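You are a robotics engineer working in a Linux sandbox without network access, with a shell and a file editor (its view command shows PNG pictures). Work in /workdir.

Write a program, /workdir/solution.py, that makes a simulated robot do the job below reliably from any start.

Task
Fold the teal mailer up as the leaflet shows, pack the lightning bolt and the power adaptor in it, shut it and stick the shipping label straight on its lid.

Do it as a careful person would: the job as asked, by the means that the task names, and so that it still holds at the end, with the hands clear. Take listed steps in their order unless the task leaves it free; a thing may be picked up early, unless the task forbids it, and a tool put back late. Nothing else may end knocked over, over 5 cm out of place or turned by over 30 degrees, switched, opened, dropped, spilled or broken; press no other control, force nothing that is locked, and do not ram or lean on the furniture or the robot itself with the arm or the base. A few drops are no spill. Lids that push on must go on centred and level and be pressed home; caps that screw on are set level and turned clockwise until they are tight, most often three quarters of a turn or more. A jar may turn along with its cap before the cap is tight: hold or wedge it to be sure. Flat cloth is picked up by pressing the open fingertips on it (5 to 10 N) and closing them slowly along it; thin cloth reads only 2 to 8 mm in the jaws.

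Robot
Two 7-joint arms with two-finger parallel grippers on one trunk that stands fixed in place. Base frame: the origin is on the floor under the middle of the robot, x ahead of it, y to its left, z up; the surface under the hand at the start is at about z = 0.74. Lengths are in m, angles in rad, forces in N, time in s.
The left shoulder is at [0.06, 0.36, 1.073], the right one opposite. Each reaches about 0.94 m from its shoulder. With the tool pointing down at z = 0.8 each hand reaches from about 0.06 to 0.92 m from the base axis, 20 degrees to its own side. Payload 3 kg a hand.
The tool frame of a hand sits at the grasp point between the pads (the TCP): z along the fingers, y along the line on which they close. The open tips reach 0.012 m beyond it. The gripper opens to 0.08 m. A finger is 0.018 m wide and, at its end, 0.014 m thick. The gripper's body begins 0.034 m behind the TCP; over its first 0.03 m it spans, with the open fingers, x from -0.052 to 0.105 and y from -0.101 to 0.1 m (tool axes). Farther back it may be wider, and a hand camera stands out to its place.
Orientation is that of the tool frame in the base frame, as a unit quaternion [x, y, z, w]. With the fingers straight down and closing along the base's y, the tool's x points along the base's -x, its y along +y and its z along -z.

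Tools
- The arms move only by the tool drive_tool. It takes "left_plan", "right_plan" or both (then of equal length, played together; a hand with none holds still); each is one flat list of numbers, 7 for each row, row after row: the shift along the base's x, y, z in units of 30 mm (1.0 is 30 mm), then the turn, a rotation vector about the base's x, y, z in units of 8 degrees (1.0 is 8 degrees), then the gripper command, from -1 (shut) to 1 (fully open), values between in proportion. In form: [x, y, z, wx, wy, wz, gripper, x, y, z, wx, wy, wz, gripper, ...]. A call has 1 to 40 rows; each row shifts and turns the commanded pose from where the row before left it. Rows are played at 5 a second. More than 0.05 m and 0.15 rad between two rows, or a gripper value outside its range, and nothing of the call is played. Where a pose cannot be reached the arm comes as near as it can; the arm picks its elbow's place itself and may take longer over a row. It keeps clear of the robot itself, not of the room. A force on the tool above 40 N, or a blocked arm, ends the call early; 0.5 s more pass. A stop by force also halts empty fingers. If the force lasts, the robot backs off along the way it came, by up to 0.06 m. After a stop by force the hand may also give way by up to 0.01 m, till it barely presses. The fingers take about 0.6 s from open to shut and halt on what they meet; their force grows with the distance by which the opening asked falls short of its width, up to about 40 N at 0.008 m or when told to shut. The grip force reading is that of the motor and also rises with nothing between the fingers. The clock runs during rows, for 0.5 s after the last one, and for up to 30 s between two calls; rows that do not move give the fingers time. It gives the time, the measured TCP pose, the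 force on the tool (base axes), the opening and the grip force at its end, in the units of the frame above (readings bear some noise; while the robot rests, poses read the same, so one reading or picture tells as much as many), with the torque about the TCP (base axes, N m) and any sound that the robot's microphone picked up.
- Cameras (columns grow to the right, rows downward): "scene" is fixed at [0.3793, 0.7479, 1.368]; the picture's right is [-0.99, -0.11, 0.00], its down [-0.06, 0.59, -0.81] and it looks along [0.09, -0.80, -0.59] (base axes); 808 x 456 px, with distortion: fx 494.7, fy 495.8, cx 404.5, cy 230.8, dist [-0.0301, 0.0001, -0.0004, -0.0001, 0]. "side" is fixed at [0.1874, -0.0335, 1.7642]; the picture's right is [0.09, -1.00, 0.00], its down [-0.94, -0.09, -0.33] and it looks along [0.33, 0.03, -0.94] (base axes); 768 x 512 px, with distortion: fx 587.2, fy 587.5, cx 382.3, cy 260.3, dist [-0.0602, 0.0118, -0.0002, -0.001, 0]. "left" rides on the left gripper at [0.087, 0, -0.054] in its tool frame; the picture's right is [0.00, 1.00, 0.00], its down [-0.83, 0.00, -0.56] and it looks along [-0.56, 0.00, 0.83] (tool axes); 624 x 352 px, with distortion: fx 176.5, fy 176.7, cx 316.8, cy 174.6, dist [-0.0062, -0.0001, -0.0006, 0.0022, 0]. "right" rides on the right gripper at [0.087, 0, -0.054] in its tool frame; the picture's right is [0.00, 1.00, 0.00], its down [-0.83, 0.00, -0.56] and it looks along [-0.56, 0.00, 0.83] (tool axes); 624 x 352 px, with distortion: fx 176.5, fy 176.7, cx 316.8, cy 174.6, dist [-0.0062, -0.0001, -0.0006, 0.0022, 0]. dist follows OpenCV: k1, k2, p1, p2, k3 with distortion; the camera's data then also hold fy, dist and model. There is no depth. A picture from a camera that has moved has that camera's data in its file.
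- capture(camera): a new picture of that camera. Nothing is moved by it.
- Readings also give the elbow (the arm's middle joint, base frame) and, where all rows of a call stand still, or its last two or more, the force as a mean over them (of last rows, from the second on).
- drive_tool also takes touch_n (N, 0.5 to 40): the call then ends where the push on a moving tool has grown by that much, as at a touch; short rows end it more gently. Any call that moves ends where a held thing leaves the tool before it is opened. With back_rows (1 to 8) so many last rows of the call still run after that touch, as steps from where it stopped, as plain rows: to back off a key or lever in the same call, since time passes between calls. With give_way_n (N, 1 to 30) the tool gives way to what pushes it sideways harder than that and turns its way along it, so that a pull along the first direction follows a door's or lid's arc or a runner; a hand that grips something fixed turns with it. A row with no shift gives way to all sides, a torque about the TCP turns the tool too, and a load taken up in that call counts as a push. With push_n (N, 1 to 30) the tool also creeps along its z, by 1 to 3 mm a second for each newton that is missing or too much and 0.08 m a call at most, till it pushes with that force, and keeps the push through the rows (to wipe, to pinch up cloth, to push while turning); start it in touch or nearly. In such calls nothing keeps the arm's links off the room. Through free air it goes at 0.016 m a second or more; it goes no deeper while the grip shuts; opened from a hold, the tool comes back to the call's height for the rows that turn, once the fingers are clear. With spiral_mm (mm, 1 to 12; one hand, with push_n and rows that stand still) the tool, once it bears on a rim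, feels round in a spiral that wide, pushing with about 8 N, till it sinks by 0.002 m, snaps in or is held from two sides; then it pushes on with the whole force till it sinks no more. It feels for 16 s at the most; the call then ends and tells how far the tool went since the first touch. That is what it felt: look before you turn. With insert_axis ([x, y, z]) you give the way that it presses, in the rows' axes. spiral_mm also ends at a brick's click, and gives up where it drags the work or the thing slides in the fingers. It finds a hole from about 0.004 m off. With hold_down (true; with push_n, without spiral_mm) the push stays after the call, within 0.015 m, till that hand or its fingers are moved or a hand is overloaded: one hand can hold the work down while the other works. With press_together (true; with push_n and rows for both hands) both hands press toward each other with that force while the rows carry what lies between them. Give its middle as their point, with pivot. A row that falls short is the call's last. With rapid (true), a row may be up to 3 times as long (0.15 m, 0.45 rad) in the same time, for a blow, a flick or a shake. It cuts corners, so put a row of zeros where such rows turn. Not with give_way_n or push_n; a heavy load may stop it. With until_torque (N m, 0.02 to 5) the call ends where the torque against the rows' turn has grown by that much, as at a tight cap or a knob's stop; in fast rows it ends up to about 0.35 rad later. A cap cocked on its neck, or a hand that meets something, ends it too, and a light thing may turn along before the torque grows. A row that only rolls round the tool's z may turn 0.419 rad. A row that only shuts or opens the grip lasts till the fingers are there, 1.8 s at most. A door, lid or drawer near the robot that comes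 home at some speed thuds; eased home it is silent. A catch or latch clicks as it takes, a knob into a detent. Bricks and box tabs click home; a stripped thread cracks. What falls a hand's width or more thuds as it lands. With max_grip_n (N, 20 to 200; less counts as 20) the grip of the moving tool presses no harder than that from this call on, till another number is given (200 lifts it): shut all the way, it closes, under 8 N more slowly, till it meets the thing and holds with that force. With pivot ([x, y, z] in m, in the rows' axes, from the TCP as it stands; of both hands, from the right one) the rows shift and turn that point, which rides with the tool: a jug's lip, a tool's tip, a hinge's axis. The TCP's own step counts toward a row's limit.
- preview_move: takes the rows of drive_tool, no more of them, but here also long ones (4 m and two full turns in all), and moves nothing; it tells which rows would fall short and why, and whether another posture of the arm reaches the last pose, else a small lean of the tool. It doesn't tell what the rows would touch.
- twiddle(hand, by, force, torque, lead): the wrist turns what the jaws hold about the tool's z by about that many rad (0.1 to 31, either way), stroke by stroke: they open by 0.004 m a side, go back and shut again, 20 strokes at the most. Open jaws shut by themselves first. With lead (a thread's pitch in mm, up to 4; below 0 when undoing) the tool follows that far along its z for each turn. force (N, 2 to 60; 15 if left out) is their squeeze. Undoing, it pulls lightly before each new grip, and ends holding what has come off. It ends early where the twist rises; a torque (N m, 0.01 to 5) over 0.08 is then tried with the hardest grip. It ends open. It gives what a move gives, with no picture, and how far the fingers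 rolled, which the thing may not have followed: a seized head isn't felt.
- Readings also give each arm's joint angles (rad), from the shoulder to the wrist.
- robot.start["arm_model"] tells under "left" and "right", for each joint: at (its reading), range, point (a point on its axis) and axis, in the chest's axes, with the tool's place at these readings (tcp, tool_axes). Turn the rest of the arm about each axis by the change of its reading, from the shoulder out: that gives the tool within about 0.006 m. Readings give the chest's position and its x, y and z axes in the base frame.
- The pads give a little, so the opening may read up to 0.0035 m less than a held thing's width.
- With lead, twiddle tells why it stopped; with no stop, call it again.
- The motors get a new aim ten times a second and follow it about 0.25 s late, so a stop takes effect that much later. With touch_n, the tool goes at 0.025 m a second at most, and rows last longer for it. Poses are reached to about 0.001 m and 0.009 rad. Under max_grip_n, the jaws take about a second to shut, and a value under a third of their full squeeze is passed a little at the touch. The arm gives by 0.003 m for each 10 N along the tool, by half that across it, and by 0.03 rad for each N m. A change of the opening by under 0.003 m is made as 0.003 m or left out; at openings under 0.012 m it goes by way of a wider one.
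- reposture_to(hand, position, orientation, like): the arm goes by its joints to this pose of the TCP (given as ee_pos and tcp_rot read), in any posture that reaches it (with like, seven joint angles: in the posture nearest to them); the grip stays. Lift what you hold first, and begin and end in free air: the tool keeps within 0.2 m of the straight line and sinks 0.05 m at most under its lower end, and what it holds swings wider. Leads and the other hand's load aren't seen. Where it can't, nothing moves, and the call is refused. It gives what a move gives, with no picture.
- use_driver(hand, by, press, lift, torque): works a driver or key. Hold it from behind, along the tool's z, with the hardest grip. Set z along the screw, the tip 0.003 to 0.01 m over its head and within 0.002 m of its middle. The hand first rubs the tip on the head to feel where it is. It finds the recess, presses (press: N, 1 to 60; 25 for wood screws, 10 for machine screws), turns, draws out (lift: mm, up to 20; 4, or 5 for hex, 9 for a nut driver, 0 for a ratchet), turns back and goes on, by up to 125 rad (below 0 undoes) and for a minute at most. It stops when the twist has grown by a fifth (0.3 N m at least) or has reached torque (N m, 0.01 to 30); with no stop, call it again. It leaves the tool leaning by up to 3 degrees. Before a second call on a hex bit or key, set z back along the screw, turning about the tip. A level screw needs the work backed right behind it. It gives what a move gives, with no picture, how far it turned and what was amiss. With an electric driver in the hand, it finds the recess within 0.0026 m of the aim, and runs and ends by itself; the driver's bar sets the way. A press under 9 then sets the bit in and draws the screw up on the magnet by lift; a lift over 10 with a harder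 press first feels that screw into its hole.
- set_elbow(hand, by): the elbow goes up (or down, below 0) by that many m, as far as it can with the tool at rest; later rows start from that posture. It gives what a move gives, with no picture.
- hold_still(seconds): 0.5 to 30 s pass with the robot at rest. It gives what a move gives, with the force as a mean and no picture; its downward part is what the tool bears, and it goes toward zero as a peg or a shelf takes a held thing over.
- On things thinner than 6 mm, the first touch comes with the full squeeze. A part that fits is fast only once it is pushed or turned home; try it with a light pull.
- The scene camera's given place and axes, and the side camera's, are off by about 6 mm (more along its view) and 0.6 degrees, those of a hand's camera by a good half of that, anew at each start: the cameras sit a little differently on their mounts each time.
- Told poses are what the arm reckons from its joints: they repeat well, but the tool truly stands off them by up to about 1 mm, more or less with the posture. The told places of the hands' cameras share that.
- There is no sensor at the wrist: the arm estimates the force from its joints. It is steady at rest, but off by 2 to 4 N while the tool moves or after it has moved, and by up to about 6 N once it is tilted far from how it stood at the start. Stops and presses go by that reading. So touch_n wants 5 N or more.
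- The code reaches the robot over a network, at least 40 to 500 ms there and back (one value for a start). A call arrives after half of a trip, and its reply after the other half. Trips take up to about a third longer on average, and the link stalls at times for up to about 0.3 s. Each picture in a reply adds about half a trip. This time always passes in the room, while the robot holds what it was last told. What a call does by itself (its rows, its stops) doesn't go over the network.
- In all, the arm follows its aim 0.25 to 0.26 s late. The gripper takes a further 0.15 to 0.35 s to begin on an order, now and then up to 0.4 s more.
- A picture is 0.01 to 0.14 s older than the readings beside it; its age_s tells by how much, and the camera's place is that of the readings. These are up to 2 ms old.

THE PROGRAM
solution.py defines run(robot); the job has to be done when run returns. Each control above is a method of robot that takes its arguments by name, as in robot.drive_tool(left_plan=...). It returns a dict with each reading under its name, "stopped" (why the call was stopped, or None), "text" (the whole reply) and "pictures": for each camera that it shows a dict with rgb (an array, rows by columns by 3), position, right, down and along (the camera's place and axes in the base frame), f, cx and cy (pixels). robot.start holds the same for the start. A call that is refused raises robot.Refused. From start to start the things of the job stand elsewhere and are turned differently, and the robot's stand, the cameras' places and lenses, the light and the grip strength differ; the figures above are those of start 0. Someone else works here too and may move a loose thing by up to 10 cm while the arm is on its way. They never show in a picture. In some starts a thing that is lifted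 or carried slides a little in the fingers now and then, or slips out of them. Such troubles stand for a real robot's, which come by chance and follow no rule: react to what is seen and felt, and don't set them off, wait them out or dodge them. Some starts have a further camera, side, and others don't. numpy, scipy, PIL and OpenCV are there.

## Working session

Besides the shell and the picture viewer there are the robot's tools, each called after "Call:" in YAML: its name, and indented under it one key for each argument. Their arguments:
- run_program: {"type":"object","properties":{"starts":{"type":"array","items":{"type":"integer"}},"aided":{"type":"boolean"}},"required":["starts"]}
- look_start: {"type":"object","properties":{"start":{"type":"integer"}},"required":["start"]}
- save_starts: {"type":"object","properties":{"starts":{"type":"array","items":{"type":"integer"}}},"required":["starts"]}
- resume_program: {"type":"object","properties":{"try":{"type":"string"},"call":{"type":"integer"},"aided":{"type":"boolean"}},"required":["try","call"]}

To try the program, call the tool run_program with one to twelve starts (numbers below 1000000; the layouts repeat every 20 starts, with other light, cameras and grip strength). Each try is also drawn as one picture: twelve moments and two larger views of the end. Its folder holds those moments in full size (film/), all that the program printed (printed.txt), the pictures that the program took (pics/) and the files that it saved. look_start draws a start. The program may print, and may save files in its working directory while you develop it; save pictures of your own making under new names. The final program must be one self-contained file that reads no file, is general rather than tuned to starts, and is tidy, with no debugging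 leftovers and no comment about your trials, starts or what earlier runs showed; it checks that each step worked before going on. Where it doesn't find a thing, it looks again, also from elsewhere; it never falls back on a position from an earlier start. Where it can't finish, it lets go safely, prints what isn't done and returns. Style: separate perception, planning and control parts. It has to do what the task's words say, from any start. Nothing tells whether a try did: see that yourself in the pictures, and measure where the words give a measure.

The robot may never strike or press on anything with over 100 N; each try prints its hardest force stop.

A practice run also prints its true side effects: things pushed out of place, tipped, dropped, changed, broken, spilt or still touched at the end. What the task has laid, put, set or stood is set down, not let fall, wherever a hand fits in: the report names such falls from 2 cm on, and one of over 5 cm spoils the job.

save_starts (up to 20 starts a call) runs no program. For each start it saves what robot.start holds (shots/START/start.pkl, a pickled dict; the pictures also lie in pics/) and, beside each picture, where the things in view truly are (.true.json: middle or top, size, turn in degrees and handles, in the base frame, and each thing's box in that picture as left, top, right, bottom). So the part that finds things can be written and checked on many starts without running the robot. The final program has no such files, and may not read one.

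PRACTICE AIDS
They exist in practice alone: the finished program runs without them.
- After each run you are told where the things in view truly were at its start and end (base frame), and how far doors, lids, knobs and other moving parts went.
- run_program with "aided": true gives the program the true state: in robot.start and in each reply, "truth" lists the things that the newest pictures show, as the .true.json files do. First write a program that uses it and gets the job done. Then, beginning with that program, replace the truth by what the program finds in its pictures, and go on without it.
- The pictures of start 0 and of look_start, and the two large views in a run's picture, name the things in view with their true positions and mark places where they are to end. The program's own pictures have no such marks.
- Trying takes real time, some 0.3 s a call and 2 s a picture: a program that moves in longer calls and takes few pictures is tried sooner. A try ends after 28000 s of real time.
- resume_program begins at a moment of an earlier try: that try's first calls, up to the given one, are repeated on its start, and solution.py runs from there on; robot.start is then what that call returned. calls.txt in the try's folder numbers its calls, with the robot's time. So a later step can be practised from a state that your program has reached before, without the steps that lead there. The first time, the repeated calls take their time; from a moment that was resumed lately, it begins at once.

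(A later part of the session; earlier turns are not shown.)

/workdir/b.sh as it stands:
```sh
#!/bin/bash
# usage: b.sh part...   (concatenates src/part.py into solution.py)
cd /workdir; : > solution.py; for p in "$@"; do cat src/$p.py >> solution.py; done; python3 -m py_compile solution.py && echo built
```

```bash
cd /workdir && ls && wc -l src/* && cat b.sh && cat src/geo.py src/card.py
```

```text
__pycache__
b.sh
old
p.sh
pics
runs
shots
solution.py
src
start0
tools
view
     64 src/card.py
    153 src/ctl.py
     30 src/dev.py
     97 src/geo.py
    427 src/job.py
     17 src/m1.py
      0 src/old
    315 src/plan.py
     20 src/true.py
   1123 totalwc: src/old: Is a directory
```

```bash
cd /workdir && cat src/plan.py
```

```text
# ======================================================================================
# Planning: the poses of each step, in the frame of the thing that is worked on.
# A frame's side names the hand on its +x side.
# ======================================================================================

CARRY = 260.0     # how high the sheet's floor hangs while its back crease is begun
SLOPE = -16.0     # how that floor slopes
HANGING = 34.0    # the front crease's angle under the sheet's weight
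HELD = 85.0       # the front wall's angle in the hand that holds the box by it
STANDING = 89.0   # the back wall's angle once the sides hold it
NAIL = np.array([-HALF_FINGER, 0, TIP])   # the edge of the shut fingertips, away from the camera

Item = namedtuple("Item", "name size heading width grip_z spot turn")
BOLT = Item("lightning bolt", (120.0, 50.0), -153.0, 38.0, 6.0, (-20.0, 2.0), 45.0)
ADAPTOR = Item("power adaptor", (66.0, 38.0), 180.0, 38.0, 10.0, (40.0, -5.0), 90.0)
ITEMS = (BOLT, ADAPTOR)
LABEL = "shipping label"

# Rectangles (x0, x1, y0, y1): where the hands come too low for the goods, too low for the feeder, and the feeder itself.
LOW_ZONES = [(-305, 305, -125, 125)]
TALL_ZONES = [(-400, 400, -40, 20), (-330, 330, -125, 120), (-275, 275, -200, 220), (-60, 60, 0, 310)]
FEEDER = [(-60, 60, -20.5, 97.5), (-30, 30, -45, 0)]


def watch(side, over):
    """High up beside a point on the table, with the camera looking down and across."""
    frame = Place((*over[:2], TABLE), -90, side)
    return frame.pose((185, 0, 330), 0, (22, 0), 0, tip=(0, 0, 0))


def lookout(side):
    """Over the table's near edge, with the camera looking down and ahead."""
    return Pose(np.array([390.0, -side * 230.0, TABLE + 350]), attitude(180), 0.0)


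def aside(side):
    return Pose(np.array([380.0, -side * 480.0, TABLE + 340]), attitude(-side * 90), 0.0)


# ---- room to work

def grid(place, rectangles, pitch=15.0):
    """Points that cover rectangles of a frame."""
    points = [(x, y, 0) for x0, x1, y0, y1 in rectangles
              for x in np.linspace(x0, x1, 2 + int((x1 - x0) / pitch)) for y in np.linspace(y0, y1, 2 + int((y1 - y0) / pitch))]
    return place.point(points)


def footprint(item, place):
    return grid(place, [(-item.size[0] / 2, item.size[0] / 2, -item.size[1] / 2, item.size[1] / 2)])


def gap(points, place, rectangles):
    """The least distance from points to the rectangles of a frame."""
    x, y = place.local(points)[:, :2].T
    return min(np.hypot(x - np.clip(x, x0, x1), y - np.clip(y, y0, y1)).min() for x0, x1, y0, y1 in rectangles)


def in_the_way(item, place, site):
    return gap(footprint(item, place), site, LOW_ZONES) < 8


def choose_site(edge, places):
    """Where to work on the mailer: square to the robot, on the table, clear of the feeder and if possible of the goods."""
    feeder = grid(places[LABEL], FEEDER)
    best = None
    for x in np.arange(max(400, edge + 75), max(400, edge + 75, min(480, edge + 210)) + 1, 10):
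        for y in range(-80, 300, 10):
            site = Place((x, y, TABLE), -90)
            cost = abs(y) + abs(x - 450) + 100 * sum(in_the_way(item, places[item.name], site) for item in ITEMS)
            cost += 100 * max(0, 12 - gap(feeder, site, TALL_ZONES))
            if best is None or cost < best[0]:
                best = cost, site
    return best[1]


def waiting_places(item, site):
    """Places for an item out of the site's way, the handiest first."""
    places = [Place((x, y, TABLE), yaw) for x in range(300, 780, 20) for y in range(100, 560, 20) for yaw in (0, -45, -90, 45)]
    places = [place for place in places if gap(footprint(item, place), site, LOW_ZONES) > 25]
    return sorted(places, key=lambda place: np.linalg.norm(place.origin - site.point((-300, 170, 0))))


# ---- the front and back walls

def sheet_hold(frame, z, pull=0.0):
    """One open finger on the sheet's floor."""
    lean = toward(100, 24)
    return frame.pose((0, 24 - pull, z), 100, lean, 40, corner(100, lean, -UP))


def edge_push(frame, y, z):
    """The shut fingertips against the front wall's free edge."""
    return frame.pose((28, y, z), -90, tip=NAIL)


def behind_front(frame, edge, angle):
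    """The shut fingertips behind the front wall, whose free edge lay at y = `edge` and which now stands at `angle`.

    At low angles they rise faster than that edge does, or it would jam against them."""
    back = np.interp(angle, (50, 100), (0, 15))
    below = np.interp(angle, (20, 55, 90), (16, 7, 10))
    slope = max(angle, 90 - back)
    y = edge + WALL * (1 - cos(angle)) + below * cos(slope) - MID * sin(angle)
    return frame.pose((28, y, MID + WALL * sin(angle) - below * sin(slope)), -90, (0, -back), tip=NAIL)


def wall_pinch(frame, grasp, angle, width, radius=48.0):
    """The jaws astride the front wall, which stands at `angle`. A grasp is a place along the wall and a heading."""
    point = (grasp[0], -HALF_DEPTH - radius * cos(angle), MID + radius * sin(angle))
    return frame.pose(point, grasp[1], (0, angle - 90), width, tip=(0, 0, 0))


def carry_path(start, grasp, angle, end):
    """Lifts the sheet by its front wall and swings it round to hang in the frame `end`."""
    first, last = wall_pinch(start, grasp, angle, 0), wall_pinch(end, grasp, HANGING, 0)
    turn = wrap(end.yaw - start.yaw)
    path = [first, shifted(first, 60 * UP)]
    for t in np.linspace(0, 1, 2 + int(abs(turn) / 10)):
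        frame = Place(start.origin, start.yaw + turn * t, start.side)
        rot = wall_pinch(frame, grasp, angle + (HANGING - SLOPE - angle) * t, 0).rot
        path.append(Pose(np.array([*(first.pos + (last.pos - first.pos) * t)[:2], TABLE + 340 - 20 * t]), rot, 0.0))
    return path + [last]


def wing_pinch(frame, angle, width, out=0.0):
    """The jaws on a lid wing from the side, with the back crease at `angle`."""
    point = on_panel({"back": angle}, "lid", 116 + out, 193)
    return frame.pose(point, 270 + angle, (90, 0), width, tip=(0, 0, 0))


def flap_hold(frame, z):
    """Both open fingers on a side flap."""
    return frame.pose((203, 0, z), 0, width=80)


def rear(frame, x, y, z, lean):
    return frame.pose((x, y, z), 90, (0, lean))


def wall_push(frame, way, angle, radius=48.0):
    """The shut fingertips on the outside of the back (way 1) or front (way -1) wall, which stands at `angle`."""
    lean = np.interp(angle, (90, 130), (30, 15)) if way > 0 else 0.0
    off = MID + HALF_FINGER * abs(sin(angle + lean))
    y = HALF_DEPTH + radius * cos(angle) + off * sin(angle)
    return frame.pose((30, way * y, MID + radius * sin(angle) - off * cos(angle)), way * 90, (0, way * lean))


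# ---- the ears and the side walls

def wall_hold(frame, width, roll=0.0, edge=141.0):
    """The jaws astride the front wall near its -x end, with the box tipped by `roll` about the line x = -edge."""
    edge = np.array([-edge, 0, 0])
    point = np.array([-64, -HALF_DEPTH - 52 * cos(HELD), MID + 52 * sin(HELD)])
    tipped = spin([0, -roll, 0])
    rot = tipped @ spin([90 - HELD, 0, 0]) @ attitude(180, (-26, 0))
    return frame.pose(edge + tipped @ (point - edge), *heading_and_lean(rot), width, tip=(0, 0, 0))


def ear_push(frame, way, angle, heading, lean, wall, reach=40.0, z=38.0):
    """One open finger on the outside of the back (way 1) or front (way -1) ear, which stands at `angle`."""
    outward = np.array([sin(angle), way * cos(angle), 0])
    along = np.array([cos(angle), -way * sin(angle), 0])
    hinge = np.array([EAR_X, way * (HALF_DEPTH + z * cos(wall)), z])
    facing = np.clip(-4 * outward @ attitude(heading, lean), -1, 1)
    tip = np.array([facing[0] * HALF_FINGER, way * (80 + FINGER) / 2 + facing[1] * FINGER / 2, TIP])
    return frame.pose(hinge + reach * along + MID * outward, heading, lean, 80, tip)


def back_ear_push(frame, angle, fixed):
    """The hand rolls and leans to get past the lid's wing. The ear pulls its wall in and then out, unless that is `fixed`."""
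    keys = np.array([(0, -18, 37, -14, 84, 43), (15, -25, 36, -20, 90, 43), (30, -55, 26, -28, 93, 43),
                     (50, -75, 20, -30, 94, 43), (70, -90, 12, -29, 92, 43), (90, -100, 8, -26, 84, 42),
                     (115, -102, 2, -19, 74, 33), (150, -102, 0, -10, 64, 35)])
    heading, lean_x, lean_y, wall, reach = (np.interp(angle, keys[:, 0], column) for column in keys.T[1:])
    if not fixed:
        return ear_push(frame, 1, angle, heading, (lean_x, lean_y), wall, reach, z=36.0)
    lean_y = min(lean_y, -25) if angle > 50 else lean_y
    return ear_push(frame, 1, angle, heading, (lean_x, lean_y), 88, min(reach, 40), np.interp(angle, (50, 90), (36, 41)))


def back_ear_pinch(frame, wall, width, lift=0.0):
    point = on_panel({"back": wall, "right back ear": 90}, "right back ear", EAR_X + 40, HALF_DEPTH + 44)
    return frame.pose(point + lift * UP, -90, (0, 70 - wall), width, tip=(0, 0, 0))


def ramp(frame, x, z, heading, lean):
    """The shut fingers as a ramp under the side flap."""
    return frame.pose((x, -8, z), heading, (lean, 0), 0, corner(heading, (lean, 0), (-1, 0, 0)))


def astride(frame, x, z, lean, width):
    """The jaws astride the side wall, placed by the end of the outer finger's pad."""
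    return frame.pose((x, np.interp(lean, (8, 26), (4, -8)), z), -90, (lean, 0), width, (0, -width / 2, TIP))


# ---- the goods

def item_grasp(item, place, z, width):
    return place.pose((0, 0, z), item.heading, toward(item.heading, 6), width)


def handy(item, place):
    """An item looks the same turned half round; this is the way that suits the left wrist."""
    return place if abs(wrap(place.yaw + item.heading - 130)) <= 90 else Place(place.origin, place.yaw + 180)


# ---- the lid

def lid_angles(lid, **more):
    """The crease angles of a box whose lid stands at `lid` to the floor."""
    return {"back": STANDING, "lid": lid - STANDING, **{name.replace("_", " "): angle for name, angle in more.items()}}


def rim_press(frame, above, out=0.0):
    """One open finger on the front wall's top edge, toward its -x end."""
    return frame.pose((-50 - out, -HALF_DEPTH - 1, TOP_Z + above), 180, width=80, tip=(0, (80 + FINGER) / 2, TIP))


def tuck_pinch(frame, tuck, width, out=0.0, lid=92.0):
    """The jaws on the tuck flap from the side."""
    point = on_panel(lid_angles(lid, tuck=tuck), "tuck", 66 + out, LID_END + 45)
    rot = spin([lid - 90 + tuck, 0, 0]) @ attitude(180, (np.interp(tuck, (70, 110), (80, 87)), 0))
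    return frame.pose(point, *heading_and_lean(rot), width, tip=(0, 0, 0))


def wing_grasp(frame, wing, heading, width, back_off=0.0, lid=90.0):
    """The tip of the outer finger's pad on the outside of a lid wing."""
    point = on_panel(lid_angles(lid, right_wing=wing), "right wing", WING_X + 33, 187, -MID - back_off)
    return frame.pose(point, heading, toward(heading, 45), width, (-HALF_FINGER, -max(width, CARD) / 2, TIP))


def wing_cage(frame, x, front, gap=0.0):
    """From the side: one finger `gap` behind the lid, the other with its tip at `x`, and `front` before the lid."""
    width = front + MID + gap
    return frame.pose(on_panel(lid_angles(93), "lid", x, 194, front), 180, (80, 0), width, (0, -width / 2, TIP))


def corner_grasp(frame, stage, off=0.0):
    """From above, the jaws across the crease between lid and tuck flap. The stages fold both until the flap is in."""
    keys = np.array([(92, 67, 12, 45), (105, 69, 24, 44), (118, 72, 42, 42), (128, 80, 56, 40), (132, 90, 63, 40),
                     (135, 100, 68, 40), (140, 113, 72, 40), (148, 114, 72, 39), (157, 114, 72, 37)])
    lid, tuck, on_lid, on_tuck = (np.interp(stage, range(len(keys)), column) for column in keys.T)
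    angles = lid_angles(lid, tuck=tuck)
    back = on_panel(angles, "lid", 0, LID_END - on_lid, -MID - off)
    front = on_panel(angles, "tuck", 0, LID_END + on_tuck, -MID - off)
    chord = front - back
    return frame.pose((back + front) / 2, 0, (0, np.degrees(np.arctan2(chord[2], -chord[1]))), np.linalg.norm(chord))


def lid_push(frame, lid, lean, width):
    """The hind finger on the lid, with the other one ahead of it in the air."""
    point = on_panel(lid_angles(lid), "lid", 0, LID_END - 72, -MID)
    return frame.pose(point, 0, (0, lean), width, (0, -width / 2, TIP))


# ---- the label

def label_pinch(frame, y, z, width):
    """From the label's -y end, sloping down, with the fingertips at y and z."""
    return frame.pose((0, y, z), 0, (0, -50), width)


def label_dab(frame, x, y, z):
    """The shut fingertips on the label, with the wrist leaning out of the other hand's way."""
    return frame.pose((x, y, z), 90, (0, 15), 0, NAIL * (-1, 1, 1))


# ---- the arms' postures

class Reach:
    """One arm's kinematics, to choose a posture from which it can follow a path."""

    def __init__(self, start, hand):
        model = start["arm_model"][hand]
        chest = np.array(start["chest position"]) * 1000
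        self.at = np.array(model["at"])
        self.low, self.high = np.array(model["range"]).T
        self.points = np.array(model["point"]) * 1000 + chest
        self.axes = np.array(model["axis"]) / np.linalg.norm(model["axis"], axis=1, keepdims=True)
        self.tcp = np.array(model["tcp"]) * 1000 + chest
        self.tool = np.array(model["tool_axes"]).T

    def forward(self, joints):
        """The tool's place and axes, and each joint's place and axis."""
        rot, shift, points, axes = np.eye(3), np.zeros(3), [], []
        turns = Rotation.from_rotvec(self.axes * (joints - self.at)[:, None]).as_matrix()
        for point, axis, turn in zip(self.points, self.axes, turns):
            points.append(rot @ point + shift)
            axes.append(rot @ axis)
            rot, shift = rot @ turn, rot @ (point - turn @ point) + shift
        return rot @ self.tcp + shift, rot @ self.tool, np.array(points), np.array(axes)

    def solve(self, pose, joints):
        """The joints nearest to the given ones that reach a pose, and by how much they still miss it."""
        joints = np.array(joints, float)
        for _ in range(40):
            pos, rot, points, axes = self.forward(joints)
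            error = np.r_[(pose.pos - pos) / 300, Rotation.from_matrix(pose.rot @ rot.T).as_rotvec()]
            if np.abs(error).max() < 1e-3:
                break
            jacobian = np.vstack([np.cross(axes, (pos - points) / 300).T, axes.T])
            change = jacobian.T @ np.linalg.solve(jacobian @ jacobian.T + 1e-3 * np.eye(6), error)
            joints = np.clip(joints + change / max(1, np.abs(change).max() / 0.3), self.low, self.high)
        return joints, np.abs(error).max()

    def follow(self, poses, joints):
        """The joints at the last pose, and the least room (rad) left to a joint's end or a stretched elbow."""
        room = np.inf
        for pose in poses:
            joints, miss = self.solve(pose, joints)
            room = min(room, (joints - self.low).min(), (self.high - joints).min(), joints[3] - 1.0) - 10 * miss * (miss > 2e-3)
        return joints, room
```

```bash
cd /workdir && cat src/ctl.py src/dev.py src/true.py src/m1.py
```

```text
# ======================================================================================
# Control: the arms
# ======================================================================================

class Trouble(Exception):
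    """A step did not go as planned."""


class Arms:
    """Plays lists of poses, and keeps the pose that each hand was last told."""

    HEADING_MIDDLE = {"left": 125.0, "right": -125.0}   # the middle of each wrist's roll
    ELBOW_UP = [0.5, 0.2, 0.2, 2.3, 0.0, 0.8, -0.8]
    ELBOW_OUT = [0.0, 0.7, 0.9, 2.6, -1.6, 0.9, 0.3]     # lets the tool lean toward the robot
    ELBOW_WIDE = [-0.9, 1.0, 2.0, 2.8, -1.7, 1.5, 0.5]   # the same, close to the trunk

    def __init__(self, robot):
        self.robot = robot
        self.reply = robot.start
        self.clicks = 0
        self.told = {hand: self.measured(hand) for hand in SIDE}
        for hand in SIDE:
            if self.told[hand].width < 6:
                self.told[hand] = opened(self.told[hand], 0.0)

    def measured(self, hand):
        return Pose(np.array(self.reply[hand + "_ee_pos"]) * 1000,
                    Rotation.from_quat(self.reply[hand + "_tcp_rot"]).as_matrix(),
                    min(self.reply[hand + "_grip_width"] * 1000, 80.0))

    def force(self, hand):
        return np.array(self.reply[hand + "_contact_force"])

    def joints(self, hand):
        return np.array(self.reply[hand + "_joint angles"])

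    def settle(self, hand):
        """Takes the measured pose for the told one, after a call that chose its own way."""
        self.told[hand] = opened(self.measured(hand), self.told[hand].width)

    def between(self, hand, start, end, step, turn):
        """Poses from start to end, rolling the wrist the way that its range allows."""
        (h0, lean0), (h1, lean1) = heading_and_lean(start.rot), heading_and_lean(end.rot)
        h0, h1 = wrap(h0, self.HEADING_MIDDLE[hand]), wrap(h1, self.HEADING_MIDDLE[hand])
        if abs(wrap(h1 - h0)) < 20:
            h1 = h0 + wrap(h1 - h0)
        angle = np.hypot(h1 - h0, np.linalg.norm(lean1 - lean0))
        count = max(1, int(np.ceil(max(np.linalg.norm(end.pos - start.pos) / step, angle / turn) - 1e-6)))
        return [Pose(start.pos + (end.pos - start.pos) * t,
                     attitude(h0 + (h1 - h0) * t, lean0 + (lean1 - lean0) * t),
                     start.width + (end.width - start.width) * t)
                for t in np.arange(1, count + 1) / count]

    def track(self, hand, path, step, turn):
        """One pose a row. A number in the path sets the step length from there on."""
        poses = [self.told[hand]]
        for item in path:
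            if isinstance(item, Pose):
                poses += self.between(hand, poses[-1], item, step, turn)
            else:
                step = item
        return poses

    @staticmethod
    def rows(poses):
        rows = []
        for a, b in zip(poses, poses[1:]):
            turn = np.degrees(Rotation.from_matrix(b.rot @ a.rot.T).as_rotvec())
            rows += [*(b.pos - a.pos) / 30, *turn / 8, np.clip(b.width / 40 - 1, -1, 1)]
        return [float(value) for value in rows]

    def move(self, paths, step=45.0, turn=7.5, loose=False, **options):
        """Plays a path for one hand or for both, and returns why it stopped early, or None.

        With `loose`, the jaws only guide the work, so the path goes on when they lose touch with it."""
        tracks = {hand: self.track(hand, path, step, turn) for hand, path in paths.items()}
        count = max(len(track) for track in tracks.values())
        for track in tracks.values():
            track += [track[-1]] * (count - len(track))
        done = 0
        while done < count - 1:
            parts = {hand: [self.told[hand]] + track[done + 1:done + 41] for hand, track in tracks.items()}
            self.reply = self.robot.drive_tool(**{hand + "_plan": self.rows(part) for hand, part in parts.items()},
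                                               **options)
            self.clicks += sum(line.count("click") for line in self.reply["text"].splitlines() if "heard" in line)
            stopped = self.reply["stopped"]
            for hand, part in parts.items():
                self.told[hand] = part[-1]
                if stopped or "push_n" in options:
                    self.settle(hand)
            row = re.search(r"row (\d+).*left the tool", stopped or "")
            if stopped and not (loose and row):
                return stopped
            done += max(1, int(row.group(1)) - 1) if stopped else 40
        return None

    def go(self, hand, *path, **options):
        return self.go_both({hand: path}, **options)

    def go_both(self, paths, slack=14.0, **options):
        """Plays paths that have to run through, and checks that the hands arrived."""
        stopped = self.move(paths, **options)
        if stopped:
            raise Trouble("a move was stopped: " + str(stopped)[:120])
        for hand in paths:
            there, told = self.measured(hand), self.told[hand]
            askew = np.degrees(Rotation.from_matrix(there.rot @ told.rot.T).magnitude())
            if np.linalg.norm(there.pos - told.pos) > slack or askew > 6:
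                self.told[hand] = opened(there, told.width)
                raise Trouble(f"the {hand} hand fell short of its pose")

    def wait(self, seconds):
        self.reply = self.robot.hold_still(seconds=seconds)

    def fly(self, hand, pose, like):
        """Goes to a pose in free air by the joints, into the posture nearest to `like`."""
        self.reply = self.robot.reposture_to(hand=hand, position=list(pose.pos / 1000), like=[float(angle) for angle in like],
                                             orientation=list(Rotation.from_matrix(pose.rot).as_quat()))
        self.settle(hand)

    def grip(self, hand, width, **options):
        """Sets the opening, and returns what it then reads."""
        self.move({hand: [opened(self.told[hand], width)] * 2}, **options)
        return self.measured(hand).width

    def pinch(self, hand, what):
        if self.grip(hand, 0) < 1.5:
            raise Trouble(what + " is not between the jaws")

    def touch(self, hand, by):
        """Feels along `by`. Returns the pose at which the tool just touches, or None."""
        start = self.told[hand]
        if not self.move({hand: [shifted(start, by)]}, step=1.0, touch_n=5):
            return None
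        return self.told[hand]

    def press(self, hand, force, rows=6, width=None, **options):
        """Pushes along the tool with a steady force, while the jaws go to `width`."""
        pose = self.told[hand] if width is None else opened(self.told[hand], width)
        return self.move({hand: [pose] * rows}, push_n=force, loose=True, **options)

    def hold_down(self, hand, force=18.0):
        """From just above the work, presses it onto the table until the hand is moved again."""
        for _ in range(3):
            stopped = self.move({hand: [self.told[hand]] * 8}, push_n=force, hold_down=True, insert_axis=[0, 0, -1])
            if not stopped and self.force(hand)[2] > force / 2:
                return
        raise Trouble(f"the {hand} hand finds nothing to press on")

    def let_up(self, hand, by=25.0):
        self.move({hand: [shifted(self.told[hand], by * UP)] * 2}, step=6.0, loose=True)
        self.settle(hand)

np.set_printoptions(precision=1, suppress=True, linewidth=250)
import pickle
NAMES={'front wall':'front','back wall':'back','lid':'lid','tuck flap':'tuck'}
for _s in('left','right'): NAMES.update({f'{_s} front ear':f'{_s} front ear',f'{_s} back ear':f'{_s} back ear',f'{_s} outer wall':f'{_s} outer',f'{_s} wall top':f'{_s} top',f'{_s} inner wall':f'{_s} inner',f'{_s} lid wing':f'{_s} wing'})
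TRUTH={}; LOG=[]; LOOKS=[]
def take(r):
    for t in r.get('truth',[]): TRUTH[t['name'].replace('teal mailer ','')]=t
def true_angles(): return {v:TRUTH[k]['now'] for k,v in NAMES.items() if k in TRUTH}
def true_place(n,z=TABLE):
    t=TRUTH[n]; return Place([t['centre'][0]*1000,t['centre'][1]*1000,z],t['yaw'])
def dbg(job,name,*hands):
    a=job.arms; B=job.box or Place([0,0,0],0); out=f"{a.reply['clock']:.0f} #{len(LOG)} {name}:"
    for h in hands:
        p=a.measured(h); out+=f" {h[0]}{B.local(p.pos)} w{p.width:.1f} F{a.force(h)@B.axes} J{a.joints(h)}"
    m=TRUTH.get('teal mailer')
    if m and hands: out+=f" box{B.local(np.array(m['centre'])*1000).round()} {m['yaw']:.0f}/{m['tilt']}"
    out+=''.join(' <'+l[:40]+'>' for l in a.reply['text'].split('\n') if 'heard' in l)
    if hands: out+=' '+' '.join(f"{''.join(w[0] for w in n.split())}={v:.0f}" for n,v in sorted(true_angles().items()) if abs(v)>1.5)
    print(out)
class Spy:
    def __init__(s,robot): s.robot=robot; LOG.append(('start',{},{x:v for x,v in robot.start.items() if x not in('pictures','truth')})); take(robot.start)
    def __getattr__(s,n):
        f=getattr(s.robot,n)
        if not callable(f) or n in('Refused',): return f
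        def g(**k):
            t=time.time(); r=f(**k); take(r); LOG.append((n,k,{'real':time.time()-t,**{x:v for x,v in r.items() if x not in('pictures','truth')}})); return r
        return g
def why(r):
    return ' | '.join(l for l in r['text'].split('\n') if not l.startswith(('left_','right_','chest','clock')) or 'joint' in l)[:700]
EDGES=dict(zip([(535,75),(474,33),(487,-149),(500,-37),(519,4),(540,-7),(457,-13),(513,171),(462,110),(474,78),(324,5),(566,16),(636,-5),(335,-46),(344,-38),(540,119),(423,2),(439,71),(549,-8),(592,-34)],[300,300,250,350,350,400,350,300,300,300,200,400,400,200,250,400,300,250,400,350]))
class Eyes:
    def __init__(s,arms): s.arms=arms
    def shoot(s,tag,cams):
        pics={}
        for c in cams:
            r=s.arms.robot.capture(camera=c); p=dict(r['pictures'][c]); p['rgb']=cv2.imencode('.png',p['rgb'])[1]; pics[c]=p
        LOOKS.append(dict(tag=tag,pics=pics,truth=dict(TRUTH),reply={x:v for x,v in r.items() if x not in('pictures','truth')}))
    def survey(s):
        s.shoot('survey',('left','right','scene','side')); box=true_place('teal mailer')
        edge=min(EDGES.items(),key=lambda e:np.linalg.norm(box.origin[:2]-e[0]))[1]
        s.edge=edge; return box,s.places(),edge
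    def bare(s,P,item):
        o=[i for i in ITEMS if i is not item][0]
        return P[:,0].min()>s.edge+20 and P[:,0].max()<s.edge+440 and P[:,1].max()<450 and gap(P,true_place('teal mailer'),[(-227,227,-60,60),(-141,141,-120,230),(-80,80,0,285)])>20 and gap(P,true_place(o.name),[(-60,60,-25,25)])>50
    def places(s):
        return {n:true_place(n,z) for n,z in(('lightning bolt',TABLE),('power adaptor',TABLE),('shipping label',815)) if n in TRUTH}
    def mailer(s,box,angles,tag):
        s.shoot(tag,('left','right','scene','side') if tag.startswith('after') else ('left',) if tag.split(' ')[0] in('item','moved','held','packed') else ('left','right'))
        return true_place('teal mailer'),true_angles()
FIRST,LAST=0,2
def run(robot):
    job=Job(Spy(robot))
    try:
        if FIRST==0: job.survey()
        else:
            job.eyes.shoot('resume',('side','scene')); job.box=true_place('teal mailer'); job.angles=true_angles(); job.places=job.eyes.places(); job.site=job.box
        for i,(name,step) in enumerate(job.steps()):
            if not FIRST<=i<=LAST: continue
            dbg(job,f'==== {i} {name} box {job.box.origin} {job.box.yaw}','left','right')
            n=len(LOG); step()
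            if len(LOG)>n: job.look('after '+name); job.places=job.eyes.places()
        dbg(job,'end','left','right')
    except (Trouble,robot.Refused) as e:
        print('TROUBLE',e); print(why(job.arms.reply)); dbg(job,'trouble','left','right')
    finally:
        pickle.dump(LOG,open('log.pkl','wb')); pickle.dump(LOOKS,open('looks.pkl','wb'))
```

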